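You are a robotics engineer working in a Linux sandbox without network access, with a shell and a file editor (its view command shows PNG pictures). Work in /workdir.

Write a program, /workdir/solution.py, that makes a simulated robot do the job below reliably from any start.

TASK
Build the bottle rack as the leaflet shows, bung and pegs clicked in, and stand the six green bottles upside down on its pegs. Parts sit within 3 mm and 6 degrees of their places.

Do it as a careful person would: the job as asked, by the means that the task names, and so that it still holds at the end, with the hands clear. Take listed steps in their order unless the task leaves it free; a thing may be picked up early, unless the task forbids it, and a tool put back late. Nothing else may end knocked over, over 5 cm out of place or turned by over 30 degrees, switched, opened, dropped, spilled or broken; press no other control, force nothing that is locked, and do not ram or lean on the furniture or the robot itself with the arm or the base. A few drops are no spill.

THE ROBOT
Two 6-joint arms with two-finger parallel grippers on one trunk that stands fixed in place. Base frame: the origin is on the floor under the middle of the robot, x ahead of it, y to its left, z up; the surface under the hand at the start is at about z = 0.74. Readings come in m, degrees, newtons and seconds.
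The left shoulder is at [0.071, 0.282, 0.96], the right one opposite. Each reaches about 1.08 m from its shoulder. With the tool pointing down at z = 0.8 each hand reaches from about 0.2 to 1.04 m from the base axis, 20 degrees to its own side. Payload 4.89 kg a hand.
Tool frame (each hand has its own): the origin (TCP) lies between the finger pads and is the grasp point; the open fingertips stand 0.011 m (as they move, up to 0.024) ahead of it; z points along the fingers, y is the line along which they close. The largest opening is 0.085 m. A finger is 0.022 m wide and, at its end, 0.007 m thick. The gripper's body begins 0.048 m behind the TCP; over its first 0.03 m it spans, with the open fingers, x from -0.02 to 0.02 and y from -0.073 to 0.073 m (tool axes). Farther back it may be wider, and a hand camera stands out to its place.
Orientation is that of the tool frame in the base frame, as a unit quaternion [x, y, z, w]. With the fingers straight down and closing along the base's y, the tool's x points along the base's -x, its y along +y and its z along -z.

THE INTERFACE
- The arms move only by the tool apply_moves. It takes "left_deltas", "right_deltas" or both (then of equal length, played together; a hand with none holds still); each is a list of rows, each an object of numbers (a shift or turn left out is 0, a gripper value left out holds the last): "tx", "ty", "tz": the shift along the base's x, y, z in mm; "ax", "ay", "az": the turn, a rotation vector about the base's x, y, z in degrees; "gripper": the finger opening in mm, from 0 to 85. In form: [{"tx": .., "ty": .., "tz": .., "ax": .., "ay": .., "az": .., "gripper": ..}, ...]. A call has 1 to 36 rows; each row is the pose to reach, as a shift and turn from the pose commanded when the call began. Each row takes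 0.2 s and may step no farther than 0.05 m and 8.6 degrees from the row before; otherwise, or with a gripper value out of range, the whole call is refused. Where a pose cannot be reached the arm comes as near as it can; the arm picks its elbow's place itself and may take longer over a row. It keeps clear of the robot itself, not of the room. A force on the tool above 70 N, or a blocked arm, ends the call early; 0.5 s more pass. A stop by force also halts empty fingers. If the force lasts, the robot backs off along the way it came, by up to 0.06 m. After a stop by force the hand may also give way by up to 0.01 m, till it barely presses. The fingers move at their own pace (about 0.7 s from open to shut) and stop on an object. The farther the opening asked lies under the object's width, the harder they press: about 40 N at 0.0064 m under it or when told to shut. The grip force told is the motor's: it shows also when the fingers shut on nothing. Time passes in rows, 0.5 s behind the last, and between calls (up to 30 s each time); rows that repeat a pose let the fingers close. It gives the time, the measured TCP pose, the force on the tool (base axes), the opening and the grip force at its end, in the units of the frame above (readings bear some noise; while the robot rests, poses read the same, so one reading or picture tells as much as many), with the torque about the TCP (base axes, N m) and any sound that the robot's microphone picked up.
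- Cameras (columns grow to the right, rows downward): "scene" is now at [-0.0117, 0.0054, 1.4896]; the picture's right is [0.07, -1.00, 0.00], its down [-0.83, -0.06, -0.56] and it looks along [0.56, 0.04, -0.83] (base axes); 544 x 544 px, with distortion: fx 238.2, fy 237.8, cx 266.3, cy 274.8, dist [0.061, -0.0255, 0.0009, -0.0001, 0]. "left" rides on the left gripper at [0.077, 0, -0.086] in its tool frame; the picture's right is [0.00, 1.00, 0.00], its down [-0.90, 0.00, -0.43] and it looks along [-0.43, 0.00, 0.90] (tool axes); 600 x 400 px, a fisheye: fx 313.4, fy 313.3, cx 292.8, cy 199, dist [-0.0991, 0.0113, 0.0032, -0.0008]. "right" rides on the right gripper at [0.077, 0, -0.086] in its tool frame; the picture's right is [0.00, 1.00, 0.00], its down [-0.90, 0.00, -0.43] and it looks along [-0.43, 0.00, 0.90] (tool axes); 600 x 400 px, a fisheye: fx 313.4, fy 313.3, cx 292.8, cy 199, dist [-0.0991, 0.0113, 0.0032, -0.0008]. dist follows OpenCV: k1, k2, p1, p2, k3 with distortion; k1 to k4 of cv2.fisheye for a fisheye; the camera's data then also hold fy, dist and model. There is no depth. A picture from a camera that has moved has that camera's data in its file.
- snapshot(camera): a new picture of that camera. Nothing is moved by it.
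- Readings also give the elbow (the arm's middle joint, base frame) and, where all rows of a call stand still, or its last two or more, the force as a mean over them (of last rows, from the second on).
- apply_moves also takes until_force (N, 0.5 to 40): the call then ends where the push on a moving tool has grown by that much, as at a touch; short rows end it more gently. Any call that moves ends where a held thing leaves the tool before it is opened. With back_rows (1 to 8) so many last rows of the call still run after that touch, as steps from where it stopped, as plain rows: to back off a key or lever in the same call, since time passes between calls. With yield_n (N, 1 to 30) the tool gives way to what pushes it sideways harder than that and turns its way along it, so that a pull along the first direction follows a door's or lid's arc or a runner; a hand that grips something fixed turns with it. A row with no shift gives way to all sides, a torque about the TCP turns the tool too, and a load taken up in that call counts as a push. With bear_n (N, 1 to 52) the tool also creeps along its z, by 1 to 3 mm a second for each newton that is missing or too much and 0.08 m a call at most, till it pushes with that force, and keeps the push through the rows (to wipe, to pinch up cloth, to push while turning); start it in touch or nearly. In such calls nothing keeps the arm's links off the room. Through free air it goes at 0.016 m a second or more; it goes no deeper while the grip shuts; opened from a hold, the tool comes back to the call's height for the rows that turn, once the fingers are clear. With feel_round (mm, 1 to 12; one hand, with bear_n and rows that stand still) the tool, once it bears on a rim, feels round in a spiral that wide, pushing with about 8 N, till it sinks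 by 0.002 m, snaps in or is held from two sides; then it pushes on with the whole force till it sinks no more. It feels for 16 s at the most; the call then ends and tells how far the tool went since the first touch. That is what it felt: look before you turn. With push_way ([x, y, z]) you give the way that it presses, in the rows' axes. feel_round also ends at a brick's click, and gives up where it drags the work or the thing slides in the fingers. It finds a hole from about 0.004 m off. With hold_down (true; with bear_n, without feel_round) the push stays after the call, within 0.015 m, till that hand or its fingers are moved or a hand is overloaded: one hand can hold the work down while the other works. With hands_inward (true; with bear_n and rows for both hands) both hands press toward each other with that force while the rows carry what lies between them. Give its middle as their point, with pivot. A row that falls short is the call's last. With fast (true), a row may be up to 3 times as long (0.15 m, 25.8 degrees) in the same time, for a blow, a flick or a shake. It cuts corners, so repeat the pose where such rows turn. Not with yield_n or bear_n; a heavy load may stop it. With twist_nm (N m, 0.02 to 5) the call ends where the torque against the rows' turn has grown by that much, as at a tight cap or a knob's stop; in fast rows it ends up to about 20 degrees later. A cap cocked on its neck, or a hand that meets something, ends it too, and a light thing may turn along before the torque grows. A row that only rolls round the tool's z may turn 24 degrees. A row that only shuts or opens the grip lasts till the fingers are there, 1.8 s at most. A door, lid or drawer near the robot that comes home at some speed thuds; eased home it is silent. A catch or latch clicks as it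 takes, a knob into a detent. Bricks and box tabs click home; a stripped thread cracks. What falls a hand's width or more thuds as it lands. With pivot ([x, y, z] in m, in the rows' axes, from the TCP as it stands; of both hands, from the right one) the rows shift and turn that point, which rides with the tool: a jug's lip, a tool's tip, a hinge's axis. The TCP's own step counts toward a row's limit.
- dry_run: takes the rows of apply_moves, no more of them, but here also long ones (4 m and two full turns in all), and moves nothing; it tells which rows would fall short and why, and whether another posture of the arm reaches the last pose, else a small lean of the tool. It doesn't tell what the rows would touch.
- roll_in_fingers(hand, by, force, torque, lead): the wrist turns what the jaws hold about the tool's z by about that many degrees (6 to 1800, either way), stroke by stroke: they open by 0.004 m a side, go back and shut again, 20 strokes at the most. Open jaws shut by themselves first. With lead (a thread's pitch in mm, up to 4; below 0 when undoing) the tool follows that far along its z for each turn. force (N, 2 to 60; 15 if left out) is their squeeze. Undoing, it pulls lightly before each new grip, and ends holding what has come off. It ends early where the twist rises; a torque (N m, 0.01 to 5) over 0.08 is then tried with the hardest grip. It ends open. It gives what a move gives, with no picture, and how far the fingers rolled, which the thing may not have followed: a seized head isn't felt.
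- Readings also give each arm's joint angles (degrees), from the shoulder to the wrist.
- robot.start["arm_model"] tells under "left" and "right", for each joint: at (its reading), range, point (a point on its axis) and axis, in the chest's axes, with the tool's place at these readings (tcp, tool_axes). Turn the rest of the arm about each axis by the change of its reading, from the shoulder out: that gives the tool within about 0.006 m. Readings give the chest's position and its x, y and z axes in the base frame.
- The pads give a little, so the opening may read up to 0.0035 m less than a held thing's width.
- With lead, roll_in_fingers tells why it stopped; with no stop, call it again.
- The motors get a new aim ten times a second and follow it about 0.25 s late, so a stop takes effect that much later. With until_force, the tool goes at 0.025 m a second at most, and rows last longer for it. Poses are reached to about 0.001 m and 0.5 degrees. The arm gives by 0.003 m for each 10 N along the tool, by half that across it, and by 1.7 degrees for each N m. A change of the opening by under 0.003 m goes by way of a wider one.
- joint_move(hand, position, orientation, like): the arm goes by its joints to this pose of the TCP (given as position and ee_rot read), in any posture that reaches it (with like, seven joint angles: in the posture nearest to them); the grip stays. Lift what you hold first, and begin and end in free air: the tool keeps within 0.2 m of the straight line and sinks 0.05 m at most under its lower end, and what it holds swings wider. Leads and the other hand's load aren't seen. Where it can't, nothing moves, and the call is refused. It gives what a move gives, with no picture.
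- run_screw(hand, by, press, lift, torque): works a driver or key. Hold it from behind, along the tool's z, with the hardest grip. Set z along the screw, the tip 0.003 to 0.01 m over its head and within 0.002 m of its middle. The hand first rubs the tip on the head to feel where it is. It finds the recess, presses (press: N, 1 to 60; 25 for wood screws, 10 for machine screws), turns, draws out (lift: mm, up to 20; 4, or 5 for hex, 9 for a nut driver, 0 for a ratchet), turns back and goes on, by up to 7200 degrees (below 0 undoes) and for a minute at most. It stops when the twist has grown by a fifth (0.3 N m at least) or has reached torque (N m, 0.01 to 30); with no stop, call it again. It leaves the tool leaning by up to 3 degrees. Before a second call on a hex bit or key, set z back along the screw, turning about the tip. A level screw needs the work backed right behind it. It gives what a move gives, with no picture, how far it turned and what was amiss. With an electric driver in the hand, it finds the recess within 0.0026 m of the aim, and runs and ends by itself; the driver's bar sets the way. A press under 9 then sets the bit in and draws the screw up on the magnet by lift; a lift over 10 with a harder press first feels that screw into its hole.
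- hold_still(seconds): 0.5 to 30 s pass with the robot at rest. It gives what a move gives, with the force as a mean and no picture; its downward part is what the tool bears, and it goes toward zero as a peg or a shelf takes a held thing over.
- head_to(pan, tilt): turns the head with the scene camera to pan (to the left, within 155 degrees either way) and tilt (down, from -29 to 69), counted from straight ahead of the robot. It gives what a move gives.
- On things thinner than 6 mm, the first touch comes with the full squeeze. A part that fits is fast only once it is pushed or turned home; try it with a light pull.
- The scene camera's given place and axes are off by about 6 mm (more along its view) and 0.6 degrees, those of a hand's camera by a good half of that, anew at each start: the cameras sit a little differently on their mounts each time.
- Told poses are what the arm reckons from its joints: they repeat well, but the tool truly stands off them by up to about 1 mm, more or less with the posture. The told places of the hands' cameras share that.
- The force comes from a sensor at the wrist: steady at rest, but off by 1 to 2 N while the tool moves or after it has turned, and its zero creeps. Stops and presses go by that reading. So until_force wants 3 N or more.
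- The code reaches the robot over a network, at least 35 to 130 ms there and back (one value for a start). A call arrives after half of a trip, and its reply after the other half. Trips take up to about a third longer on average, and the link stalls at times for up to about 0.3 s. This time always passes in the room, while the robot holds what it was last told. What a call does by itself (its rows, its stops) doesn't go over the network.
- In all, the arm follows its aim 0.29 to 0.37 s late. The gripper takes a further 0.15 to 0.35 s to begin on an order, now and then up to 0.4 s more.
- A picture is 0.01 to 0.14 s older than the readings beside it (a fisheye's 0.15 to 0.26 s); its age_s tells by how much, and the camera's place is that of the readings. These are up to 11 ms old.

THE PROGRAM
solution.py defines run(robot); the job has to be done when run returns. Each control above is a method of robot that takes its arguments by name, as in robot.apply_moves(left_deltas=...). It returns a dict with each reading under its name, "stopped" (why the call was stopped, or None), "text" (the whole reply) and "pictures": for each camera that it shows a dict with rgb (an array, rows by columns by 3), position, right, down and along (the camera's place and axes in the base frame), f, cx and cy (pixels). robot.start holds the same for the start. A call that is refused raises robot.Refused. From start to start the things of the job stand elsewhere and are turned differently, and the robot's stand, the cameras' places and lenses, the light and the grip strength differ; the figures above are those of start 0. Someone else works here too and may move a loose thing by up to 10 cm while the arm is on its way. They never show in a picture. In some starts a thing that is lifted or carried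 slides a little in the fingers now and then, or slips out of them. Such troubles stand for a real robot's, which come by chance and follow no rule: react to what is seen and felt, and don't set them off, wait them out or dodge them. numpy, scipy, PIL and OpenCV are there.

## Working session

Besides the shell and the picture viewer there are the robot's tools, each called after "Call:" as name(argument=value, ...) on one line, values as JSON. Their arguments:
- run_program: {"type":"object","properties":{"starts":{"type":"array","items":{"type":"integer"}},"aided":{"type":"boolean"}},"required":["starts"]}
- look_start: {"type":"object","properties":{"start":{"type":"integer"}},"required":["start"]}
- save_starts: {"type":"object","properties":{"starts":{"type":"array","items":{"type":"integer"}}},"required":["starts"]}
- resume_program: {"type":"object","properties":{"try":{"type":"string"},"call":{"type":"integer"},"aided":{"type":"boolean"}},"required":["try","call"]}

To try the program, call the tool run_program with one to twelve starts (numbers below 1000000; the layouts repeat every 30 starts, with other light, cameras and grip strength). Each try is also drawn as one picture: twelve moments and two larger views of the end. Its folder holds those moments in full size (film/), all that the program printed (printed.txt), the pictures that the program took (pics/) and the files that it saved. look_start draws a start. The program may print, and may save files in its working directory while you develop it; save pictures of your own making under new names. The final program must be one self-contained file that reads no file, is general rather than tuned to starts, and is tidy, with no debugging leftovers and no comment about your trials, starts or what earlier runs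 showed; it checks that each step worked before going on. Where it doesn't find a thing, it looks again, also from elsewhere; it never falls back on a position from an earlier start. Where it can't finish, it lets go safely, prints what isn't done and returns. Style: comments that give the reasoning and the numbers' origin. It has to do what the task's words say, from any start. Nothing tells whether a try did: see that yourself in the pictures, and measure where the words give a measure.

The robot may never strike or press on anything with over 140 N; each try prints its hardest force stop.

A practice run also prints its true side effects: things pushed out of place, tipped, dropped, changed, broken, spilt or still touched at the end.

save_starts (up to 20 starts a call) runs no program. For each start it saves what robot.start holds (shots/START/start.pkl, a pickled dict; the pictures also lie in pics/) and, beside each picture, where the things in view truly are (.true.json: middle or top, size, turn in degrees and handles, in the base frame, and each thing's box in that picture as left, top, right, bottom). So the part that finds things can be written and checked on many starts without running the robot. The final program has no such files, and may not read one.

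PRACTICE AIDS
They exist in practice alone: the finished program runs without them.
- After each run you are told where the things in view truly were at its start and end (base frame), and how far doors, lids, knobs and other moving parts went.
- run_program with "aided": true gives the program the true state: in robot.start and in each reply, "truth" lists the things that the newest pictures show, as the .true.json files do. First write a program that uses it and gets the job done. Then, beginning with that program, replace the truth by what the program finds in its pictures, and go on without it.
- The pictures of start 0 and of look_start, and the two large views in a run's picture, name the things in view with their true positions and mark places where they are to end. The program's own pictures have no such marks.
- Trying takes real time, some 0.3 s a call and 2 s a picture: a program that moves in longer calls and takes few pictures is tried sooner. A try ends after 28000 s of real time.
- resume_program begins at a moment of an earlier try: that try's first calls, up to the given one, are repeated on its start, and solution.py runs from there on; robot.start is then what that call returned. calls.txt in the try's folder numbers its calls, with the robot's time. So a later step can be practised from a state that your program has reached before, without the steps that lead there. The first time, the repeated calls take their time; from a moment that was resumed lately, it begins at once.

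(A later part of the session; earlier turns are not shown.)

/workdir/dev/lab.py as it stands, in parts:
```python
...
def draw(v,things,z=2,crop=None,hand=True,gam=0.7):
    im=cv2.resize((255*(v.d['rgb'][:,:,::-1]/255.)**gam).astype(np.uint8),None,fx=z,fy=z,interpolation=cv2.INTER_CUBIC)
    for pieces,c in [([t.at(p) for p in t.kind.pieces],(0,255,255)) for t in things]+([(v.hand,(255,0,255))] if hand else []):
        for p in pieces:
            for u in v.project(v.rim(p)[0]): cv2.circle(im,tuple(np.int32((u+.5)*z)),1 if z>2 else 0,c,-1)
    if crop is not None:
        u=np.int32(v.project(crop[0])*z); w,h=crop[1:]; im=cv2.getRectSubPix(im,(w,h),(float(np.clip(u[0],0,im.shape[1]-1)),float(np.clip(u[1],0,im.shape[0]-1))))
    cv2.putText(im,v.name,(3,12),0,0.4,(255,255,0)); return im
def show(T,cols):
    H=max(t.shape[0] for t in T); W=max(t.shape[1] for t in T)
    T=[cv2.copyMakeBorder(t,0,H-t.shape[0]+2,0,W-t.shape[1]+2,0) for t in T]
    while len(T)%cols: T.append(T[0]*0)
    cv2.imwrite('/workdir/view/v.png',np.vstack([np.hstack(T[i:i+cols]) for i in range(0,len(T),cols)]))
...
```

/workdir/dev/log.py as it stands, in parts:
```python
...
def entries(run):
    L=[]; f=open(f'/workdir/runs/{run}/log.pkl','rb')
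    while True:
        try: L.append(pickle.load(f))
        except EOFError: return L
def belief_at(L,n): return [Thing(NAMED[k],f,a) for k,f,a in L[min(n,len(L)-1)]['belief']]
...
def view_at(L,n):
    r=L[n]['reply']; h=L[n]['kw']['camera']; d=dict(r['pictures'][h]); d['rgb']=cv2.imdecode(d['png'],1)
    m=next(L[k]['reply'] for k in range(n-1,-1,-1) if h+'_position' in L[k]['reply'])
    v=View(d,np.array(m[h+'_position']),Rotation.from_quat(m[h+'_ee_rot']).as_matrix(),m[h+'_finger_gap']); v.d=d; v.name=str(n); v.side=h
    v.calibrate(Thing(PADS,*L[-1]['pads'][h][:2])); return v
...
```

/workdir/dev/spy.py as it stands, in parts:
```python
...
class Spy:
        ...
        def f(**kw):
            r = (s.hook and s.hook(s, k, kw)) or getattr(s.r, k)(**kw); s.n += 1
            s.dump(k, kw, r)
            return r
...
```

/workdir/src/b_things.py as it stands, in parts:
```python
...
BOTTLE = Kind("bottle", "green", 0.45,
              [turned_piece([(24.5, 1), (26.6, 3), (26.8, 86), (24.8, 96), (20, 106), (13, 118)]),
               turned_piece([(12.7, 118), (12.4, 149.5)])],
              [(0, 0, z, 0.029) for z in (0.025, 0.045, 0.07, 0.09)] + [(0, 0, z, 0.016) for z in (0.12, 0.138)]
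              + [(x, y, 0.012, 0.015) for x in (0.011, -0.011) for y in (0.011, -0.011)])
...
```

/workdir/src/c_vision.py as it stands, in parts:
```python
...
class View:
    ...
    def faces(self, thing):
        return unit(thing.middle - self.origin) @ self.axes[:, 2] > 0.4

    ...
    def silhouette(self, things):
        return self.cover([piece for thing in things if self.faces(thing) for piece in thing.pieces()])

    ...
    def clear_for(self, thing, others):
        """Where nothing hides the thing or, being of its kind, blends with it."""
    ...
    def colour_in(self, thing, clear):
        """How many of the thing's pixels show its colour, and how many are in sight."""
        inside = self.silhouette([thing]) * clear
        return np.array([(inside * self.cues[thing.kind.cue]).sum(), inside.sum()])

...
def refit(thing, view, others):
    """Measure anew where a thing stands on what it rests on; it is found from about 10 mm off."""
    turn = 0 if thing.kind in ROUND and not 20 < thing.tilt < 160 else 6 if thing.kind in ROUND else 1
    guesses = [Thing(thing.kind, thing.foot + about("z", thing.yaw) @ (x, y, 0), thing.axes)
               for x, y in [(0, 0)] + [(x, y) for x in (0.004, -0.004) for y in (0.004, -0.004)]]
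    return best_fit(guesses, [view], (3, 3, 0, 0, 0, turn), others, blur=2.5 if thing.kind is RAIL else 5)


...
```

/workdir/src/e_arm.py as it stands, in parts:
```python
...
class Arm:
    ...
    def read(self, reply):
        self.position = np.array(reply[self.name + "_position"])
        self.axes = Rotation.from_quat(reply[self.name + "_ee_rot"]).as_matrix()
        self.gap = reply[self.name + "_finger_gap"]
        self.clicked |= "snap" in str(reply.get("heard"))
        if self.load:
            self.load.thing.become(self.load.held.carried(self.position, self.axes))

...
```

Call:
run_program(starts=[2,4,5,6,8,11,12,15], aided=true)

```text
start 2: the program ran to its end; ended at 3283 s after 1268 calls; force stops 0; side effects: none; picture: runs/018_start2/film.png
truly, at the start (base frame, m): drip pan middle [0.705, 0.125, 0.749], turned -90.0 degrees; peg rail middle [0.685, -0.098, 0.755], turned 0.0 degrees; peg rail middle [0.685, -0.174, 0.755], turned 0.0 degrees; stubby beer bottle middle [0.547, 0.5, 0.819], turned -165.0 degrees; stubby beer bottle middle [0.602, 0.386, 0.819], turned -116.0 degrees; stubby beer bottle middle [0.686, 0.516, 0.819], turned -131.0 degrees; stubby beer bottle middle [0.533, 0.161, 0.815], turned 101.0 degrees; stubby beer bottle middle [0.795, 0.551, 0.819], turned 100.0 degrees; stubby beer bottle middle [0.789, 0.371, 0.819], turned -51.0 degrees; drain bung middle [0.834, -0.045, 0.752], turned -88.0 degrees; bottle peg middle [0.652, -0.346, 0.78], turned -75.0 degrees; bottle peg middle [0.615, -0.245, 0.784], turned -75.0 degrees; bottle peg middle [0.967, -0.141, 0.78], turned -166.0 degrees; bottle peg middle [0.892, -0.308, 0.78], turned -83.0 degrees; bottle peg middle [0.757, -0.236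, 0.784], turned 98.0 degrees; bottle peg middle [0.912, -0.149, 0.78], turned 61.0 degrees
truly, at the end (base frame, m): drip pan middle [0.701, 0.12, 0.749], turned -88.0 degrees; peg rail middle [0.753, 0.121, 0.755], turned 92.0 degrees; peg rail middle [0.649, 0.118, 0.755], turned 92.0 degrees; stubby beer bottle middle [0.645, 0.209, 0.846], turned -89.0 degrees; stubby beer bottle middle [0.753, 0.121, 0.846], turned -32.0 degrees; stubby beer bottle middle [0.756, 0.028, 0.846], turned -13.0 degrees; stubby beer bottle middle [0.749, 0.212, 0.846], turned 92.0 degrees; stubby beer bottle middle [0.648, 0.118, 0.846], turned 122.0 degrees; stubby beer bottle middle [0.789, 0.371, 0.819], turned -51.0 degrees; drain bung middle [0.703, 0.074, 0.757], turned -76.0 degrees; bottle peg middle [0.653, 0.026, 0.798], turned -52.0 degrees; bottle peg middle [0.649, 0.118, 0.798], turned -61.0 degrees; bottle peg middle [0.646, 0.21, 0.798], turned 176.0 degrees; bottle peg middle [0.756, 0.029, 0.798], turned -72.0 degrees; bottle peg middle [0.753, 0.122, 0.798], turned 103.0 degrees; bottle peg middle [0.75, 0.213, 0.798], turned 73.0 degrees
21 DROP bung right [0.71 0.08 0.8 ]
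22 Setback: the right hand's load slipped out.
46 Setback: no bung is within sight and reach.
57 Setback: a bung is not where it was seen.
81 Setback: no bung is within sight and reach.
103 Setback: no bung is within sight and reach.
188 DROP peg right [0.75 0.12 0.83]
189 Setback: the right hand's load slipped out.
215 DROP peg right [0.76 0.03 0.83]
216 Setback: the right hand's load slipped out.
333 Setback: a bottle is not where it was seen.
389 DROP bottle left [0.68 0.52 0.95]
390 Setback: the left hand's load slipped out.
401 Setback: a bottle is not where it was seen.
427 Setback: a bottle is not where it was seen.
451 Setback: a bottle is not where it was seen.
505 DROP bottle left [0.6  0.13 1.11]
506 Setback: the left hand's load slipped out.
528 Setback: a bottle is not where it was seen.
554 Setback: a bottle is not where it was seen.
578 Setback: a bottle is not where it was seen.
606 DROP bottle left [0.6  0.39 0.95]
607 Setback: the left hand's load slipped out.
633 Setback: a bottle is not where it was seen.
657 Setback: a bottle is not where it was seen.
733 Setback: no bottle is within sight and reach.
745 Setback: a bottle is not where it was seen.
771 Setback: a bottle is not where it was seen.
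793 Setback: no bottle is within sight and reach.
815 Setback: no bottle is within sight and reach.
841 Setback: a bottle is not where it was seen.
863 Setback: no bottle is within sight and reach.
885 Setback: no bottle is within sight and reach.
911 Setback: a bottle is not where it was seen.
933 Setback: no bottle is within sight and reach.
955 Setback: no bottle is within sight and reach.
981 Setback: a bottle is not where it was seen.
1005 Setback: a bottle is not where it was seen.
1028 Setback: no bottle is within sight and reach.
1054 Setback: a bottle is not where it was seen.
1076 Setback: no bottle is within sight and reach.
1098 Setback: no bottle is within sight and reach.
1124 Setback: a bottle is not where it was seen.
1148 Setback: a bottle is not where it was seen.
1171 Setback: no bottle is within sight and reach.
1197 Setback: a bottle is not where it was seen.
1221 Setback: a bottle is not where it was seen.
1244 Setback: no bottle is within sight and reach.
1268 Not done: the second row of bottles.

start 4: the program ran to its end; ended at 649 s after 284 calls; force stops 0; side effects: drier bung is still touched; picture: runs/018_start4/film.png
truly, at the start (base frame, m): drip pan middle [0.57, 0.158, 0.749], turned -86.0 degrees; peg rail middle [0.535, -0.098, 0.755], turned 0.0 degrees; peg rail middle [0.681, -0.363, 0.751], turned 0.0 degrees; stubby beer bottle middle [0.426, 0.52, 0.819], turned -92.0 degrees; stubby beer bottle middle [0.413, 0.431, 0.819], turned -102.0 degrees; stubby beer bottle middle [0.524, 0.438, 0.819], turned -151.0 degrees; stubby beer bottle middle [0.401, 0.236, 0.815], turned 142.0 degrees; stubby beer bottle middle [0.671, 0.566, 0.819], turned 104.0 degrees; stubby beer bottle middle [0.634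, 0.416, 0.819], turned -65.0 degrees; drain bung middle [0.396, -0.202, 0.756], turned -176.0 degrees; bottle peg middle [0.37, -0.254, 0.785], turned -135.0 degrees; bottle peg middle [0.377, -0.388, 0.78], turned 2.0 degrees; bottle peg middle [0.369, 0.093, 0.78], turned 51.0 degrees; bottle peg middle [0.451, -0.175, 0.784], turned 87.0 degrees; bottle peg middle [0.751, -0.163, 0.78], turned -162.0 degrees; bottle peg middle [0.881, -0.205, 0.78], turned 14.0 degrees
truly, at the end (base frame, m): drip pan middle [0.57, 0.159, 0.749], turned -86.0 degrees; peg rail middle [0.535, -0.098, 0.755], turned 0.0 degrees; peg rail middle [0.681, -0.363, 0.751], turned 0.0 degrees; stubby beer bottle middle [0.426, 0.52, 0.819], turned -92.0 degrees; stubby beer bottle middle [0.413, 0.431, 0.819], turned -102.0 degrees; stubby beer bottle middle [0.524, 0.438, 0.819], turned -151.0 degrees; stubby beer bottle middle [0.401, 0.236, 0.815], turned 142.0 degrees; stubby beer bottle middle [0.671, 0.566, 0.819], turned 104.0 degrees; stubby beer bottle middle [0.634, 0.416, 0.819], turned -65.0 degrees; drain bung middle [0.418, -0.499, 1.094], turned 151.0 degrees; bottle peg middle [0.37, -0.254, 0.785], turned -135.0 degrees; bottle peg middle [0.377, -0.388, 0.78], turned 2.0 degrees; bottle peg middle [0.369, 0.093, 0.78], turned 51.0 degrees; bottle peg middle [0.451, -0.175, 0.784], turned 87.0 degrees; bottle peg middle [0.751, -0.163, 0.78], turned -162.0 degrees; bottle peg middle [0.881, -0.205, 0.78], turned 14.0 degrees
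19 DROP bung right [0.57 0.11 0.83]
20 Setback: the right hand's load slipped out.
44 Setback: no bung is within sight and reach.
55 Setback: a bung is not where it was seen.
67 Setback: the right hand missed a bung.
79 Setback: the right hand missed a bung.
91 Setback: the right hand missed a bung.
103 Setback: the right hand missed a bung.
115 Setback: the right hand missed a bung.
127 Setback: the right hand missed a bung.
139 Setback: the right hand missed a bung.
151 Setback: the right hand missed a bung.
163 Setback: the right hand missed a bung.
175 Setback: the right hand missed a bung.
187 Setback: the right hand missed a bung.
199 Setback: the right hand missed a bung.
211 Setback: the right hand missed a bung.
223 Setback: the right hand missed a bung.
235 Setback: the right hand missed a bung.
247 Setback: the right hand missed a bung.
259 Setback: the right hand missed a bung.
271 Setback: the right hand missed a bung.
283 Setback: the right hand missed a bung.
284 Not done: the bung, the first rail, the second rail, the first row of pegs, the second row of pegs, the first row of bottles, the second row of bottles.

start 5: the program ran to its end; ended at 508 s after 273 calls; force stops 0; side effects: drier bung is still touched; picture: runs/018_start5/film.png
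truly, at the start (base frame, m): drip pan middle [0.658, 0.054, 0.749], turned -82.0 degrees; peg rail middle [0.635, -0.198, 0.755], turned 0.0 degrees; peg rail middle [0.635, -0.274, 0.755], turned 0.0 degrees; stubby beer bottle middle [0.518, 0.433, 0.819], turned 48.0 degrees; stubby beer bottle middle [0.51, 0.317, 0.819], turned -124.0 degrees; stubby beer bottle middle [0.623, 0.407, 0.819], turned -68.0 degrees; stubby beer bottle middle [0.483, 0.097, 0.815], turned -60.0 degrees; stubby beer bottle middle [0.752, 0.431, 0.819], turned 156.0 degrees; stubby beer bottle middle [0.698, 0.31, 0.819], turned 78.0 degrees; drain bung middle [0.539, -0.331, 0.756], turned 90.0 degrees; bottle peg middle [0.619, -0.459, 0.78], turned -127.0 degrees; bottle peg middle [0.597, -0.521, 0.78], turned 172.0 degrees; bottle peg middle [0.475, -0.017, 0.78], turned 96.0 degrees; bottle peg middle [0.933, -0.316, 0.78], turned -36.0 degrees; bottle peg middle [0.471, -0.483, 0.78], turned -67.0 degrees; bottle peg middle [0.848, -0.28, 0.78], turned 44.0 degrees
truly, at the end (base frame, m): drip pan middle [0.658, 0.054, 0.749], turned -82.0 degrees; peg rail middle [0.636, -0.203, 0.755], turned 2.0 degrees; peg rail middle [0.635, -0.274, 0.755], turned 0.0 degrees; stubby beer bottle middle [0.518, 0.433, 0.819], turned 48.0 degrees; stubby beer bottle middle [0.51, 0.317, 0.819], turned -124.0 degrees; stubby beer bottle middle [0.623, 0.407, 0.819], turned -68.0 degrees; stubby beer bottle middle [0.483, 0.097, 0.815], turned -60.0 degrees; stubby beer bottle middle [0.752, 0.431, 0.819], turned 156.0 degrees; stubby beer bottle middle [0.698, 0.31, 0.819], turned 78.0 degrees; drain bung middle [0.418, -0.499, 1.093], turned 80.0 degrees; bottle peg middle [0.619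, -0.459, 0.78], turned -127.0 degrees; bottle peg middle [0.597, -0.521, 0.78], turned 172.0 degrees; bottle peg middle [0.475, -0.017, 0.78], turned 96.0 degrees; bottle peg middle [0.933, -0.316, 0.78], turned -36.0 degrees; bottle peg middle [0.471, -0.483, 0.78], turned -67.0 degrees; bottle peg middle [0.848, -0.28, 0.78], turned 44.0 degrees
20 Setback: the right hand's load slipped out.
32 Setback: the right hand missed a bung.
44 Setback: the right hand missed a bung.
56 Setback: the right hand missed a bung.
68 Setback: the right hand missed a bung.
80 Setback: the right hand missed a bung.
92 Setback: the right hand missed a bung.
104 Setback: the right hand missed a bung.
116 Setback: the right hand missed a bung.
128 Setback: the right hand missed a bung.
140 Setback: the right hand missed a bung.
152 Setback: the right hand missed a bung.
164 Setback: the right hand missed a bung.
176 Setback: the right hand missed a bung.
188 Setback: the right hand missed a bung.
200 Setback: the right hand missed a bung.
212 Setback: the right hand missed a bung.
224 Setback: the right hand missed a bung.
236 Setback: the right hand missed a bung.
248 Setback: the right hand missed a bung.
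260 Setback: the right hand missed a bung.
272 Setback: the right hand missed a bung.
273 Not done: the bung, the first rail, the second rail, the first row of pegs, the second row of pegs, the first row of bottles, the second row of bottles.

start 6: the program ran to its end; ended at 490 s after 258 calls; force stops 0; side effects: none; picture: runs/018_start6/film.png
truly, at the start (base frame, m): drip pan middle [0.701, 0.089, 0.749], turned -82.0 degrees; peg rail middle [0.685, -0.148, 0.755], turned 0.0 degrees; peg rail middle [0.666, -0.221, 0.755], turned 180.0 degrees; stubby beer bottle middle [0.548, 0.443, 0.819], turned -126.0 degrees; stubby beer bottle middle [0.647, 0.46, 0.819], turned 73.0 degrees; stubby beer bottle middle [0.752, 0.497, 0.819], turned -138.0 degrees; stubby beer bottle middle [0.524, 0.01, 0.815], turned 101.0 degrees; stubby beer bottle middle [0.669, 0.316, 0.819], turned 128.0 degrees; stubby beer bottle middle [0.768, 0.308, 0.819], turned 171.0 degrees; drain bung middle [0.536, -0.074, 0.752], turned 22.0 degrees; bottle peg middle [0.554, -0.414, 0.78], turned -137.0 degrees; bottle peg middle [0.878, -0.221, 0.78], turned -1.0 degrees; bottle peg middle [0.896, -0.376, 0.78], turned 135.0 degrees; bottle peg middle [0.802, -0.424, 0.78], turned -180.0 degrees; bottle peg middle [0.555, -0.303, 0.784], turned 97.0 degrees; bottle peg middle [0.651, -0.277, 0.784], turned 9.0 degrees
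truly, at the end (base frame, m): drip pan middle [0.701, 0.089, 0.749], turned -82.0 degrees; peg rail middle [0.685, -0.148, 0.755], turned 0.0 degrees; peg rail middle [0.666, -0.221, 0.755], turned 180.0 degrees; stubby beer bottle middle [0.548, 0.443, 0.819], turned -126.0 degrees; stubby beer bottle middle [0.647, 0.46, 0.819], turned 73.0 degrees; stubby beer bottle middle [0.752, 0.497, 0.819], turned -138.0 degrees; stubby beer bottle middle [0.52, 0.011, 0.815], turned 103.0 degrees; stubby beer bottle middle [0.669, 0.316, 0.819], turned 128.0 degrees; stubby beer bottle middle [0.768, 0.308, 0.819], turned 171.0 degrees; drain bung middle [0.569, -0.029, 0.749], turned 122.0 degrees; bottle peg middle [0.554, -0.414, 0.78], turned -137.0 degrees; bottle peg middle [0.878, -0.221, 0.78], turned -1.0 degrees; bottle peg middle [0.896, -0.376, 0.78], turned 135.0 degrees; bottle peg middle [0.802, -0.424, 0.78], turned -180.0 degrees; bottle peg middle [0.555, -0.303, 0.784], turned 97.0 degrees; bottle peg middle [0.651, -0.277, 0.784], turned 9.0 degrees
19 DROP bung right [0.68 0.03 0.89]
20 Setback: the right hand's load slipped out.
91 DROP bottle left [0.52 0.01 0.9 ]
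92 Setback: the left hand's load slipped out.
103 Setback: a bung is not where it was seen.
130 DROP bottle left [0.52 0.01 0.9 ]
131 Setback: the left hand's load slipped out.
168 DROP bottle left [0.52 0.01 0.88]
169 Setback: the left hand's load slipped out.
182 Setback: the right hand missed a bung.
258 Not done: the bung, the first rail, the second rail, the first row of pegs, the second row of pegs, the first row of bottles, the second row of bottles.

start 8: the program ran to its end; ended at 763 s after 334 calls; force stops 0; side effects: none; picture: runs/018_start8/film.png
truly, at the start (base frame, m): drip pan middle [0.728, -0.017, 0.749], turned -13.0 degrees; peg rail middle [0.735, -0.198, 0.755], turned 0.0 degrees; peg rail middle [0.735, -0.274, 0.755], turned 0.0 degrees; stubby beer bottle middle [0.608, 0.43, 0.819], turned -150.0 degrees; stubby beer bottle middle [0.684, 0.171, 0.815], turned 95.0 degrees; stubby beer bottle middle [0.8, 0.342, 0.819], turned 174.0 degrees; stubby beer bottle middle [0.711, 0.265, 0.819], turned -90.0 degrees; stubby beer bottle middle [0.797, 0.435, 0.819], turned 141.0 degrees; stubby beer bottle middle [0.876, 0.181, 0.815], turned -11.0 degrees; drain bung middle [0.619, -0.433, 0.752], turned 93.0 degrees; bottle peg middle [0.821, -0.487, 0.78], turned 141.0 degrees; bottle peg middle [0.965, -0.284, 0.78], turned 179.0 degrees; bottle peg middle [1.016, -0.297, 0.78], turned -77.0 degrees; bottle peg middle [0.814, -0.376, 0.784], turned 89.0 degrees; bottle peg middle [0.701, -0.342, 0.784], turned -45.0 degrees; bottle peg middle [0.719, -0.485, 0.78], turned 170.0 degrees
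truly, at the end (base frame, m): drip pan middle [0.726, -0.016, 0.749], turned -13.0 degrees; peg rail middle [0.737, 0.034, 0.755], turned -13.0 degrees; peg rail middle [0.714, -0.066, 0.755], turned -13.0 degrees; stubby beer bottle middle [0.623, -0.046, 0.846], turned -14.0 degrees; stubby beer bottle middle [0.826, 0.013, 0.846], turned 92.0 degrees; stubby beer bottle middle [0.802, -0.087, 0.846], turned 23.0 degrees; stubby beer bottle middle [0.646, 0.055, 0.846], turned -87.0 degrees; stubby beer bottle middle [0.712, -0.066, 0.846], turned 59.0 degrees; stubby beer bottle middle [0.736, 0.034, 0.846], turned -162.0 degrees; bottle peg middle [0.624, -0.046, 0.798], turned 157.0 degrees; bottle peg middle [0.714, -0.066, 0.798], turned -172.0 degrees; bottle peg middle [0.827, 0.014, 0.798], turned -60.0 degrees; bottle peg middle [0.647, 0.055, 0.798], turned 93.0 degrees; bottle peg middle [0.737, 0.034, 0.798], turned -29.0 degrees
31 DROP rail right [0.74 0.03 0.81]
32 Setback: the right hand's load slipped out.
130 DROP peg right [ 0.67 -0.2   0.87]
131 Setback: the right hand's load slipped out.
334 The rack is built and holds the six bottles.

start 11: the program ran to its end; ended at 1653 s after 681 calls; force stops 3, the hardest at 89 N; side effects: drier bottle1 was dropped, not set down; drier bottle6 was dropped, not set down; drier bottle4 was dropped, not set down; picture: runs/018_start11/film.png
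truly, at the start (base frame, m): drip pan middle [0.556, 0.014, 0.749], turned 180.0 degrees; peg rail middle [0.535, -0.148, 0.755], turned 0.0 degrees; peg rail middle [0.535, -0.224, 0.755], turned 0.0 degrees; stubby beer bottle middle [0.41, 0.33, 0.819], turned 75.0 degrees; stubby beer bottle middle [0.676, 0.211, 0.815], turned 179.0 degrees; stubby beer bottle middle [0.611, 0.452, 0.819], turned -71.0 degrees; stubby beer bottle middle [0.491, 0.443, 0.819], turned 125.0 degrees; stubby beer bottle middle [0.518, 0.214, 0.815], turned -11.0 degrees; stubby beer bottle middle [0.598, 0.369, 0.819], turned 83.0 degrees; drain bung middle [0.763, -0.227, 0.752], turned -23.0 degrees; bottle peg middle [0.507, -0.41, 0.78], turned -3.0 degrees; bottle peg middle [0.425, -0.467, 0.78], turned -137.0 degrees; bottle peg middle [0.355, -0.329, 0.78], turned -26.0 degrees; bottle peg middle [0.561, -0.337, 0.784], turned -45.0 degrees; bottle peg middle [0.617, -0.453, 0.78], turned 26.0 degrees; bottle peg middle [0.856, -0.234, 0.78], turned -90.0 degrees
truly, at the end (base frame, m): drip pan middle [0.552, 0.013, 0.749], turned 179.0 degrees; peg rail middle [0.551, -0.039, 0.755], turned -1.0 degrees; peg rail middle [0.552, 0.065, 0.755], turned -1.0 degrees; stubby beer bottle middle [0.46, -0.037, 0.846], turned 152.0 degrees; stubby beer bottle middle [0.551, -0.039, 0.846], turned 10.0 degrees; stubby beer bottle middle [0.612, 0.44, 0.819], turned -72.0 degrees; stubby beer bottle middle [0.605, -0.183, 0.772], turned 99.0 degrees; stubby beer bottle middle [0.642, -0.041, 0.846], turned -160.0 degrees; stubby beer bottle middle [0.622, 0.053, 0.846], turned -166.0 degrees; drain bung middle [0.506, 0.014, 0.757], turned -14.0 degrees; bottle peg middle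 [0.46, 0.066, 0.798], turned -73.0 degrees; bottle peg middle [0.552, 0.065, 0.798], turned -158.0 degrees; bottle peg middle [0.637, 0.06, 0.8], turned 62.0 degrees; bottle peg middle [0.459, -0.038, 0.798], turned -26.0 degrees; bottle peg middle [0.551, -0.039, 0.798], turned 46.0 degrees; bottle peg middle [0.643, -0.041, 0.798], turned -111.0 degrees
158 DROP peg right [ 0.56 -0.01  0.93]
159 Setback: the right hand's load slipped out.
276 DROP bottle left [0.58 0.12 1.06]
277 Setback: the left hand's load slipped out.
331 DROP bottle left [0.58 0.1  1.12]
332 Setback: the left hand's load slipped out.
371 DROP bottle right [0.65 0.06 0.99]
372 Setback: the right hand's load slipped out.
415 Setback: a peg is not where it was seen.
429 Setback: stopped in row 3 (right hand): the force on the tool passed its limit at 88 N (the readings are from after the stop); the commanded pose is now the measured one.
442 Setback: stopped in row 2 (right hand): the force on the tool passed its limit at 89 N (the readings are from after the stop); the commanded pose is now the measured one.
456 Setback: stopped in row 2 (right hand): the force on the tool passed its limit at 75 N (the readings are from after the stop); the commanded pose is now the measured one.
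471 Setback: a bottle has not landed on the foot of its peg.
486 Setback: a bottle has not landed on the foot of its peg.
501 Setback: a bottle has not landed on the foot of its peg.
516 Setback: a bottle has not landed on the foot of its peg.
531 Setback: a bottle has not landed on the foot of its peg.
546 Setback: a bottle has not landed on the foot of its peg.
561 Setback: a bottle has not landed on the foot of its peg.
579 Setback: a bottle has not landed on the foot of its peg.
594 Setback: a bottle has not landed on the foot of its peg.
610 Setback: a bottle has not landed on the foot of its peg.
626 Setback: a bottle has not landed on the foot of its peg.
642 Setback: a bottle has not landed on the foot of its peg.
657 Setback: a bottle has not landed on the foot of its peg.
673 Setback: a bottle has not landed on the foot of its peg.
679 Not done: the second row of bottles.

start 12: the program ran to its end; ended at 2062 s after 750 calls; force stops 0; side effects: none; picture: runs/018_start12/film.png
truly, at the start (base frame, m): drip pan middle [0.62, 0.086, 0.749], turned -88.0 degrees; peg rail middle [0.585, -0.148, 0.755], turned 0.0 degrees; peg rail middle [0.585, -0.224, 0.755], turned 0.0 degrees; stubby beer bottle middle [0.447, 0.484, 0.819], turned 151.0 degrees; stubby beer bottle middle [0.436, 0.386, 0.819], turned 40.0 degrees; stubby beer bottle middle [0.558, 0.502, 0.819], turned 86.0 degrees; stubby beer bottle middle [0.449, 0.119, 0.815], turned 80.0 degrees; stubby beer bottle middle [0.56, 0.345, 0.819], turned -107.0 degrees; stubby beer bottle middle [0.678, 0.364, 0.819], turned -4.0 degrees; drain bung middle [0.796, -0.372, 0.752], turned -72.0 degrees; bottle peg middle [0.463, -0.46, 0.78], turned -134.0 degrees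; bottle peg middle [0.397, -0.191, 0.78], turned -130.0 degrees; bottle peg middle [0.448, -0.073, 0.78], turned -68.0 degrees; bottle peg middle [0.593, -0.29, 0.784], turned -168.0 degrees; bottle peg middle [0.462, -0.337, 0.784], turned 88.0 degrees; bottle peg middle [0.616, -0.437, 0.78], turned -75.0 degrees
truly, at the end (base frame, m): drip pan middle [0.621, 0.086, 0.749], turned -88.0 degrees; peg rail middle [0.672, 0.088, 0.755], turned 92.0 degrees; peg rail middle [0.568, 0.084, 0.755], turned 92.0 degrees; stubby beer bottle middle [0.447, 0.484, 0.819], turned 151.0 degrees; stubby beer bottle middle [0.436, 0.386, 0.819], turned 40.0 degrees; stubby beer bottle middle [0.558, 0.502, 0.819], turned 86.0 degrees; stubby beer bottle middle [0.449, 0.119, 0.815], turned 80.0 degrees; stubby beer bottle middle [0.56, 0.345, 0.819], turned -107.0 degrees; stubby beer bottle middle [0.678, 0.364, 0.819], turned -4.0 degrees; drain bung middle [0.622, 0.04, 0.757], turned -51.0 degrees; bottle peg middle [0.571, -0.008, 0.798], turned -98.0 degrees; bottle peg middle [0.673, 0.088, 0.798], turned -127.0 degrees; bottle peg middle [0.67, 0.18, 0.798], turned -66.0 degrees; bottle peg middle [0.675, -0.004, 0.798], turned -166.0 degrees; bottle peg middle [0.568, 0.084, 0.798], turned 100.0 degrees; bottle peg middle [0.566, 0.176, 0.798], turned -83.0 degrees
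30 DROP rail right [ 0.58 -0.15  0.82]
31 Setback: the right hand's load slipped out.
144 DROP peg right [ 0.52 -0.23  0.87]
145 Setback: the right hand's load slipped out.
167 Setback: a bottle is not where it was seen.
194 Setback: a bottle is not where it was seen.
220 Setback: a bottle is not where it was seen.
244 Setback: a bottle is not where it was seen.
270 Setback: a bottle is not where it was seen.
296 Setback: a bottle is not where it was seen.
320 Setback: a bottle is not where it was seen.
346 Setback: a bottle is not where it was seen.
372 Setback: a bottle is not where it was seen.
396 Setback: a bottle is not where it was seen.
422 Setback: a bottle is not where it was seen.
448 Setback: a bottle is not where it was seen.
472 Setback: a bottle is not where it was seen.
498 Setback: a bottle is not where it was seen.
524 Setback: a bottle is not where it was seen.
548 Setback: a bottle is not where it was seen.
574 Setback: a bottle is not where it was seen.
600 Setback: a bottle is not where it was seen.
624 Setback: a bottle is not where it was seen.
650 Setback: a bottle is not where it was seen.
676 Setback: a bottle is not where it was seen.
700 Setback: a bottle is not where it was seen.
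726 Setback: a bottle is not where it was seen.
750 Not done: the first row of bottles, the second row of bottles.

start 15: the program ran to its end; ended at 1433 s after 593 calls; force stops 0; side effects: none; picture: runs/018_start15/film.png
truly, at the start (base frame, m): drip pan middle [0.678, 0.028, 0.749], turned -14.0 degrees; peg rail middle [0.685, -0.198, 0.755], turned 0.0 degrees; peg rail middle [0.685, -0.274, 0.755], turned 0.0 degrees; stubby beer bottle middle [0.559, 0.309, 0.819], turned 43.0 degrees; stubby beer bottle middle [0.769, 0.429, 0.819], turned 97.0 degrees; stubby beer bottle middle [0.674, 0.371, 0.819], turned -74.0 degrees; stubby beer bottle middle [0.653, 0.247, 0.819], turned -57.0 degrees; stubby beer bottle middle [0.819, 0.354, 0.819], turned 178.0 degrees; stubby beer bottle middle [0.754, 0.241, 0.819], turned -52.0 degrees; drain bung middle [0.809, -0.142, 0.752], turned 34.0 degrees; bottle peg middle [0.493, -0.151, 0.78], turned 121.0 degrees; bottle peg middle [0.589, -0.353, 0.784], turned -177.0 degrees; bottle peg middle [0.679, -0.337, 0.784], turned 28.0 degrees; bottle peg middle [0.663, -0.523, 0.78], turned 86.0 degrees; bottle peg middle [0.628, -0.462, 0.78], turned 165.0 degrees; bottle peg middle [0.992, -0.211, 0.78], turned 28.0 degrees
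truly, at the end (base frame, m): drip pan middle [0.679, 0.028, 0.749], turned -14.0 degrees; peg rail middle [0.694, 0.108, 0.773], turned -19.0 degrees; peg rail middle [0.666, -0.022, 0.755], turned -14.0 degrees; stubby beer bottle middle [0.636, 0.242, 0.773], turned 166.0 degrees; stubby beer bottle middle [0.769, 0.429, 0.819], turned 97.0 degrees; stubby beer bottle middle [0.683, -0.237, 0.819], turned -95.0 degrees; stubby beer bottle middle [0.807, 0.167, 0.776], turned -176.0 degrees; stubby beer bottle middle [0.819, 0.354, 0.819], turned 178.0 degrees; stubby beer bottle middle [0.731, 0.197, 0.78], turned -70.0 degrees; drain bung middle [0.724, 0.018, 0.757], turned 42.0 degrees; bottle peg middle [0.62, 0.179, 0.776], turned 164.0 degrees; bottle peg middle [0.709, 0.148, 0.774], turned 162.0 degrees; bottle peg middle [0.795, 0.118, 0.771], turned -17.0 degrees; bottle peg middle [0.577, -0.001, 0.798], turned 94.0 degrees; bottle peg middle [0.667, -0.022, 0.798], turned -178.0 degrees; bottle peg middle [0.756, -0.044, 0.798], turned 14.0 degrees
16 Setback: a bung is not where it was seen.
148 DROP peg right [ 0.58 -0.    0.83]
149 Setback: the right hand's load slipped out.
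161 DROP peg right [0.58 0.   0.88]
162 Setback: the right hand's load slipped out.
254 DROP bottle right [0.6  0.1  0.96]
255 Setback: the right hand's load slipped out.
299 Setback: a peg is not where it was seen.
314 Setback: a bottle has not landed on the foot of its peg.
328 Setback: a bottle has not landed on the foot of its peg.
342 Setback: a bottle has not landed on the foot of its peg.
357 Setback: a bottle has not landed on the foot of its peg.
371 Setback: a bottle has not landed on the foot of its peg.
385 Setback: a bottle has not landed on the foot of its peg.
400 Setback: a bottle has not landed on the foot of its peg.
415 Setback: a bottle has not landed on the foot of its peg.
429 Setback: a bottle has not landed on the foot of its peg.
444 Setback: a bottle has not landed on the foot of its peg.
459 Setback: a bottle has not landed on the foot of its peg.
474 Setback: a bottle has not landed on the foot of its peg.
488 Setback: a bottle has not landed on the foot of its peg.
503 Setback: a bottle has not landed on the foot of its peg.
518 Setback: a bottle has not landed on the foot of its peg.
533 Setback: a bottle has not landed on the foot of its peg.
548 Setback: a bottle has not landed on the foot of its peg.
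563 Setback: a bottle has not landed on the foot of its peg.
577 Setback: a bottle has not landed on the foot of its peg.
593 Not done: the first row of bottles, the second row of bottles.
```

```bash
cd /workdir; cat dev/lab.py | head -60; python dev/log.py 018_start12 150 200 | cut -c1-170 | head -70
```

```text
import sys,glob,pickle,time; sys.path.insert(0,'/workdir/dev')
for _f in sorted(glob.glob('/workdir/src/*.py')): exec(compile(open(_f).read(),_f,'exec'))
np.set_printoptions(precision=2,suppress=True,linewidth=200)
KINDS={'drip pan':PAN,'peg rail':RAIL,'drain bung':BUNG,'bottle peg':PEG,'stubby beer bottle':BOTTLE}
def true_thing(t):
    k=KINDS[t['name']]; A=about('z',t['yaw'])
    if t['tilt']>170: A=A@about('x',180)
    th=Thing(k,np.array(t['centre'])-A[:,2]*t['size'][2]/2,A); th.t=t
    if t['tilt']<3: th.foot[2]=t['foot_top_z'][0]
    return th
def views(run,pat,mounts=None):
    out=[]
    for f in sorted(glob.glob(f'/workdir/runs/{run}/{pat}.pkl')):
        d=pickle.load(open(f,'rb'))
        if d['hand']=='scene': continue
        d['rgb']=cv2.imdecode(d['png'],1); p,A,g=d['arms'][d['hand']]
        v=View(d,p,A,g); v.d=d; v.name=f.split('/')[-1][:-4]; v.side=d['hand']; v.gap=g
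        v.truth=[true_thing(t) for t in d['truth'] if t['name'] in KINDS]
        v.held={h:[x for x in v.truth if x.t is t][0] for h,t in d.get('held',{}).items()}
        if mounts: v.calibrate(mounts[v.side])
        out.append(v)
    return out
def draw(v,things,z=2,crop=None,hand=True,gam=0.7):
    im=cv2.resize((255*(v.d['rgb'][:,:,::-1]/255.)**gam).astype(np.uint8),None,fx=z,fy=z,interpolation=cv2.INTER_CUBIC)
    for pieces,c in [([t.at(p) for p in t.kind.pieces],(0,255,255)) for t in things]+([(v.hand,(255,0,255))] if hand else []):
        for p in pieces:
            for u in v.project(v.rim(p)[0]): cv2.circle(im,tuple(np.int32((u+.5)*z)),1 if z>2 else 0,c,-1)
    if crop is not None:
        u=np.int32(v.project(crop[0])*z); w,h=crop[1:]; im=cv2.getRectSubPix(im,(w,h),(float(np.clip(u[0],0,im.shape[1]-1)),float(np.clip(u[1],0,im.shape[0]-1))))
    cv2.putText(im,v.name,(3,12),0,0.4,(255,255,0)); return im
def show(T,cols):
    H=max(t.shape[0] for t in T); W=max(t.shape[1] for t in T)
    T=[cv2.copyMakeBorder(t,0,H-t.shape[0]+2,0,W-t.shape[1]+2,0) for t in T]
    while len(T)%cols: T.append(T[0]*0)
    cv2.imwrite('/workdir/view/v.png',np.vstack([np.hstack(T[i:i+cols]) for i in range(0,len(T),cols)]))
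RUNS=['014_start0','015_start1','015_start9','015_start14','015_start19']
def start_views(s):
    import common
    st=common.load(s); out=[]
    for h in('left','right'):
        d=st['pictures'][h]; v=View(d,np.array(st[h+'_position']),Rotation.from_quat(st[h+'_ee_rot']).as_matrix(),st[h+'_finger_gap'])
        v.d=d; v.name=f'{s} {h}'; v.side=h; v.truth=[true_thing(t) for t in common.truth(s)]; v.gap=st[h+'_finger_gap']; out.append(v)
    return out
def mounts(run): return {s:Thing(PADS,*p) for s,p in pickle.load(open('/tmp/mounts.pkl','rb'))[run].items()}
def err(f,T):
    t=min((t for t in T if t.kind is f.kind),key=lambda t:apart(t.middle,f.middle))
    return np.r_[(f.middle-t.middle)*1000,wrap(f.yaw-t.yaw,180) if f.kind not in ROUND else f.tilt-t.t['tilt'],f.match*100,f.seen]
AREA=(0.25,-0.72,1.15,0.72)
150 inspect/travel r 445 -263 979 22 -0 0 g85 F[-2 -1 -1]
151 inspect/look
        peg true [0.489, -0.349, 0.784] yaw -119 tilt 0 | err [185 345  14] dyaw 0.0 tilt 0
152 inspect/travel r 506 -311 979 82 0 -0 g85 F[ 0 -1 -4]
153 inspect/look
154 fetch/take/approach/travel r 490 -350 870 -0 25 -0 g40 F[ 0 -1  0]
155 fetch/take/approach/look
156 fetch/take/lower r 489 -348 804 -0 25 -0 g40 F[0 1 0]
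157 fetch/take/grip/fingers r 489 -348 804 -0 25 -0 g15 F[0 1 0]
158 fetch/take/lift r 489 -349 868 -0 25 0 g15 F[ 0  0 -2]
159 click_in/approach/travel r 571 -8 868 22 25 -0 g15 F[ 0  0 -1]
160 click_in/approach/look
161 click_in/move_exactly r 570 -8 831 22 24 0 g15 F[1 1 0]
162 click_in r 571 -8 818 22 24 0 g15 F[ 0  0 15] HEARD snap
163 click_in/let_go_in/release/fingers r 570 -8 810 22 24 0 g35 F[ 0  0 -1]
164 click_in/let_go_in/lift r 570 -8 860 22 24 -0 g35 F[ 0  1 -2]
165 fetch/take/approach/make_way_for/travel r 420 -500 1110 0 -0 -0 g35 F[-2  0  0]
166 fetch/take/approach/travel l 444 119 945 -20 30 0 g60 F[ 1  0 -1]
167 fetch/take/approach/look
168  r 420 -500 1110 0 -0 -0 g35 F[-1  0 -1]
169 release/fingers l 444 119 946 -20 30 0 g75 F[1 0 0]
170 release/fingers r 420 -500 1110 -0 -0 -0 g50 F[-1 -1 -1]
171 inspect/travel l 455 198 979 -98 -0 -0 g85 F[ 0  0 -1]
172 inspect/look
173 inspect/travel l 383 167 979 -38 -0 0 g85 F[0 0 0]
174 inspect/look
175 inspect/travel l 372 91 979 22 0 -0 g85 F[-1  0  0]
176 inspect/look
        bottle true [0.449, 0.119, 0.815] yaw 80 tilt 0 | err [110 227   3] dyaw 0.0 tilt 0
177 inspect/survey/travel l 820 350 1110 40 -0 0 g85 F[-1  0  1]
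178 inspect/survey/look (same)
179 inspect/survey/travel l 570 149 1110 40 0 -0 g85 F[-1  0  0]
180 inspect/survey/look (same)
181 inspect/survey/travel l 520 500 1110 40 0 -0 g85 F[0 0 1]
182 inspect/survey/look (same)
183 inspect/survey/make_way_for/travel l 420 500 1110 0 0 -0 g85 F[0 0 0]
184 inspect/survey/travel r 820 -200 1110 40 0 0 g85 F[-1  0 -2]
185 inspect/survey/look (same)
186 inspect/survey/travel r 821 -451 1110 40 -0 -0 g85 F[ 0  0 -2]
187 inspect/survey/look (same)
188 inspect/survey/travel r 570 -99 1110 40 0 -0 g85 F[-1  0 -2]
189 inspect/survey/look (same)
190 inspect/survey/travel r 520 -501 1110 40 -0 0 g85 F[-1  0 -2]
191 inspect/survey/look
        bottle true [0.678, 0.364, 0.819] yaw -4 tilt 0 | err [-119  -21   -1] dyaw 0.0 tilt 0
192 fetch/take/approach/make_way_for/travel r 420 -499 1110 -0 0 0 g85 F[-1 -1  0]
193 fetch/take/approach/travel l 444 119 946 -20 30 0 g60 F[ 1  0 -1]
194 fetch/take/approach/look (same)
195  r 420 -499 1110 -0 0 0 g85 F[-2  0  0]
196 release/fingers l 444 119 946 -20 30 0 g75 F[ 1  0 -1]
197 inspect/travel l 456 195 979 -98 -0 -0 g85 F[ 0  0 -1]
198 inspect/look (same)
199 inspect/travel l 383 167 979 -38 0 0 g85 F[0 0 0]
200 inspect/look (same)
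```

```bash
cd /workdir && cat > /tmp/a.py <<'E'
exec(open('/workdir/dev/log.py').read().split("if __name__")[0])
L=entries('018_start12'); L2=entries('018_start2')
T=[]
for LL,n in((L,167),(L,174),(L2,333),(L2,745)):
    v=view_at(LL,n); B=belief_at(LL,n); T+=[draw(v,[t for t in B if v.faces(t) and t.kind is BOTTLE],1,hand=False),cv2.cvtColor(np.uint8(v.cues['green']*255),cv2.COLOR_GRAY2BGR)]
    for t in B:
        if t.kind is BOTTLE and v.faces(t):
            o=[x for x in B if x is not t]; c=v.colour_in(t,v.clear_for(t,o)); f=refit(t,v,o)
            ins=(v.silhouette([t])*v.clear_for(t,o))>0
            if ins.any(): print(n,t.foot,c,round(f.match,2),round(f.seen,2),np.median(v.d['rgb'][ins],0))
    im=v.d['rgb'].reshape(-1,3); print('bright',im[im.sum(1)>np.percentile(im.sum(1),97)].mean(0))
show([cv2.resize(t,None,fx=.8,fy=.8,interpolation=cv2.INTER_AREA) for t in T],2)
E
python /tmp/a.py
```

```text
167 [0.56 0.35 0.74] [3079.19 4647.  ] 0.65 0.88 [197. 242. 123.]
167 [0.68 0.37 0.74] [ 519.01 2947.  ] 0.14 0.85 [242. 254. 148.]
167 [0.45 0.12 0.74] [ 5439.62 11400.  ] 0.26 1.0 [187. 222. 108.]
bright [nan nan nan]
174 [0.56 0.5  0.74] [1543.95 1764.  ] 0.88 0.48 [107. 146.  69.]
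174 [0.45 0.48 0.74] [1625.47 1826.  ] 0.89 0.31 [ 93. 140.  63.]
174 [0.56 0.35 0.74] [2305.71 3109.  ] 0.72 0.76 [170. 211. 103.]
174 [0.68 0.37 0.74] [ 842.37 2026.  ] 0.34 0.72 [213. 246. 133.]
174 [0.43 0.39 0.74] [2981.66 3678.  ] 0.76 0.68 [104. 148.  72.]
174 [0.45 0.12 0.74] [2633.53 5173.  ] 0.41 1.0 [154. 182.  89.]
bright [nan nan nan]
333 [0.8  0.55 0.74] [5584.07 6863.  ] 0.78 1.0 [58. 77. 32.]
333 [0.69 0.52 0.74] [1351.49 1563.  ] 0.81 0.22 [57. 79. 35.]
333 [0.75 0.21 0.92] [ 6241.79 10008.  ] 0.6 0.83 [47. 67. 20.]
333 [0.79 0.37 0.74] [ 5363.66 11137.  ] 0.41 1.0 [80. 94. 41.]
bright [217.07 193.73 164.22]
745 [0.75 0.21 0.92] [4161.51 6763.  ] 0.56 0.62 [48. 68. 21.]
745 [0.75 0.12 0.92] [1.32 3.  ] 0.0 0.0 [85. 97. 70.]
745 [0.8  0.38 0.74] [ 4573.68 11041.  ] 0.38 1.0 [79. 94. 45.]
bright [225.31 199.39 166.31]
```

View /workdir/view/v.png

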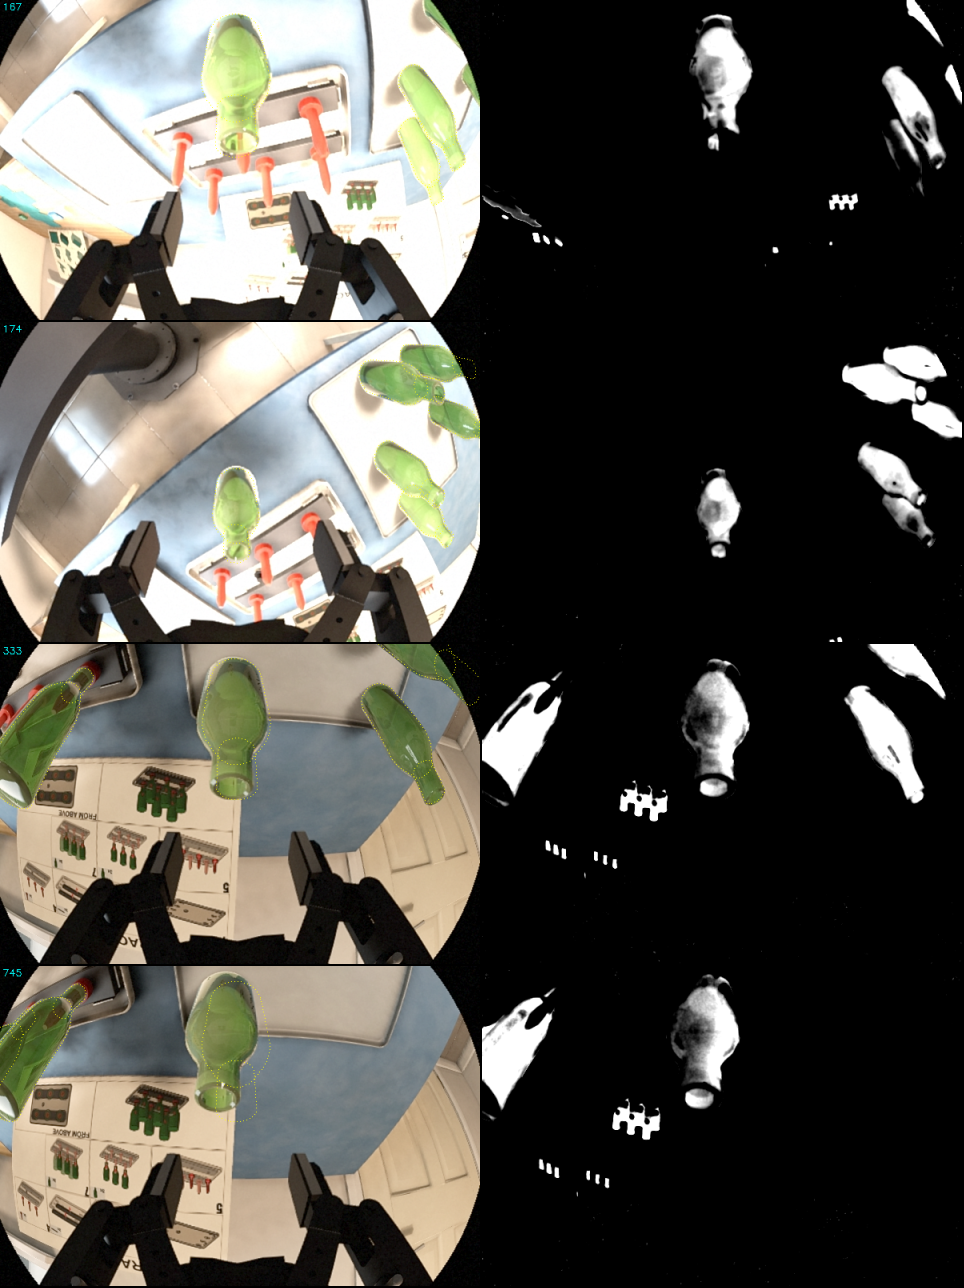

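Call:
save_starts(starts=[30,31,32,33,34,35,36,37,38,39,40,41,42,43,44,45,46,47,48,49])

```text
shots/30: start.pkl, pics/000_scene.true.json, pics/000_right.true.json, pics/000_left.true.json
shots/31: start.pkl, pics/000_scene.true.json, pics/000_right.true.json, pics/000_left.true.json
shots/32: start.pkl, pics/000_scene.true.json, pics/000_right.true.json, pics/000_left.true.json
shots/33: start.pkl, pics/000_scene.true.json, pics/000_right.true.json, pics/000_left.true.json
shots/34: start.pkl, pics/000_scene.true.json, pics/000_right.true.json, pics/000_left.true.json
shots/35: start.pkl, pics/000_scene.true.json, pics/000_right.true.json, pics/000_left.true.json
shots/36: start.pkl, pics/000_scene.true.json, pics/000_right.true.json, pics/000_left.true.json
shots/37: start.pkl, pics/000_scene.true.json, pics/000_right.true.json, pics/000_left.true.json
shots/38: start.pkl, pics/000_scene.true.json, pics/000_right.true.json, pics/000_left.true.json
shots/39: start.pkl, pics/000_scene.true.json, pics/000_right.true.json, pics/000_left.true.json
shots/40: start.pkl, pics/000_scene.true.json, pics/000_right.true.json, pics/000_left.true.json
shots/41: start.pkl, pics/000_scene.true.json, pics/000_right.true.json, pics/000_left.true.json
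shots/42: start.pkl, pics/000_scene.true.json, pics/000_right.true.json, pics/000_left.true.json
shots/43: start.pkl, pics/000_scene.true.json, pics/000_right.true.json, pics/000_left.true.json
shots/44: start.pkl, pics/000_scene.true.json, pics/000_right.true.json, pics/000_left.true.json
shots/45: start.pkl, pics/000_scene.true.json, pics/000_right.true.json, pics/000_left.true.json
shots/46: start.pkl, pics/000_scene.true.json, pics/000_right.true.json, pics/000_left.true.json
shots/47: start.pkl, pics/000_scene.true.json, pics/000_right.true.json, pics/000_left.true.json
shots/48: start.pkl, pics/000_scene.true.json, pics/000_right.true.json, pics/000_left.true.json
shots/49: start.pkl, pics/000_scene.true.json, pics/000_right.true.json, pics/000_left.true.json
```

```bash
cd /workdir && cat dev/common.py; cat > /tmp/a.py <<'E'
exec(open('/workdir/dev/log.py').read().split("if __name__")[0])
for run in ('018_start12','018_start2','018_start8'):
    L=entries(run)[:200 if run!='018_start8' else 400]
    for h in('left','right'):
        o=[]
        for e in L:
            if h in e['reply']['pictures']:
                im=cv2.imdecode(e['reply']['pictures'][h]['png'],1); o.append((im.mean(),np.exp(np.log(im+1.).mean()),(im.min(2)>250).mean()*100,((im/255.)**2.2).mean()*100))
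        o=np.array(o); print(run,h,'start',o[0],'min',o.min(0),'med',np.median(o,0),'max',o.max(0))
E
python /tmp/a.py
```

```text
import json, pickle, numpy as np, cv2
def load(s):
    return pickle.load(open(f'/workdir/shots/{s}/start.pkl','rb'))
def truth(s):
    out=[]
    for c in ('scene','left','right'):
        for t in json.load(open(f'/workdir/shots/{s}/pics/000_{c}.true.json'))['things']:
            if not any(o['name']==t['name'] and o['centre']==t['centre'] for o in out): out.append(t)
    return out
018_start12 left start [187.91 130.97  36.79  65.84] min [139.53  89.41  12.95  41.49] med [176.95 120.44  23.56  58.72] max [194.05 140.75  36.79  68.05]
018_start12 right start [138.6   98.12   3.29  35.42] min [97.99 57.17  0.   19.76] med [120.47  78.91   0.18  28.02] max [138.6   98.12   7.75  37.74]
018_start2 left start [100.02  59.69   0.    19.94] min [77.01 43.96  0.   12.63] med [91.41 54.35  0.   16.18] max [100.02  59.71   0.18  19.94]
018_start2 right start [98.56 66.39  0.   17.67] min [70.79 45.31  0.   10.02] med [94.38 60.5   0.   17.21] max [115.32  79.19   0.14  26.34]
018_start8 left start [79.87 49.8   0.   11.87] min [68.21 42.16  0.    8.31] med [75.76 46.44  0.   10.58] max [79.87 49.8   0.   12.51]
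018_start8 right start [92.01 57.72  0.08 16.68] min [65.52 36.    0.    8.39] med [75.54 43.93  0.   11.4 ] max [94.71 59.03  0.08 20.03]
```

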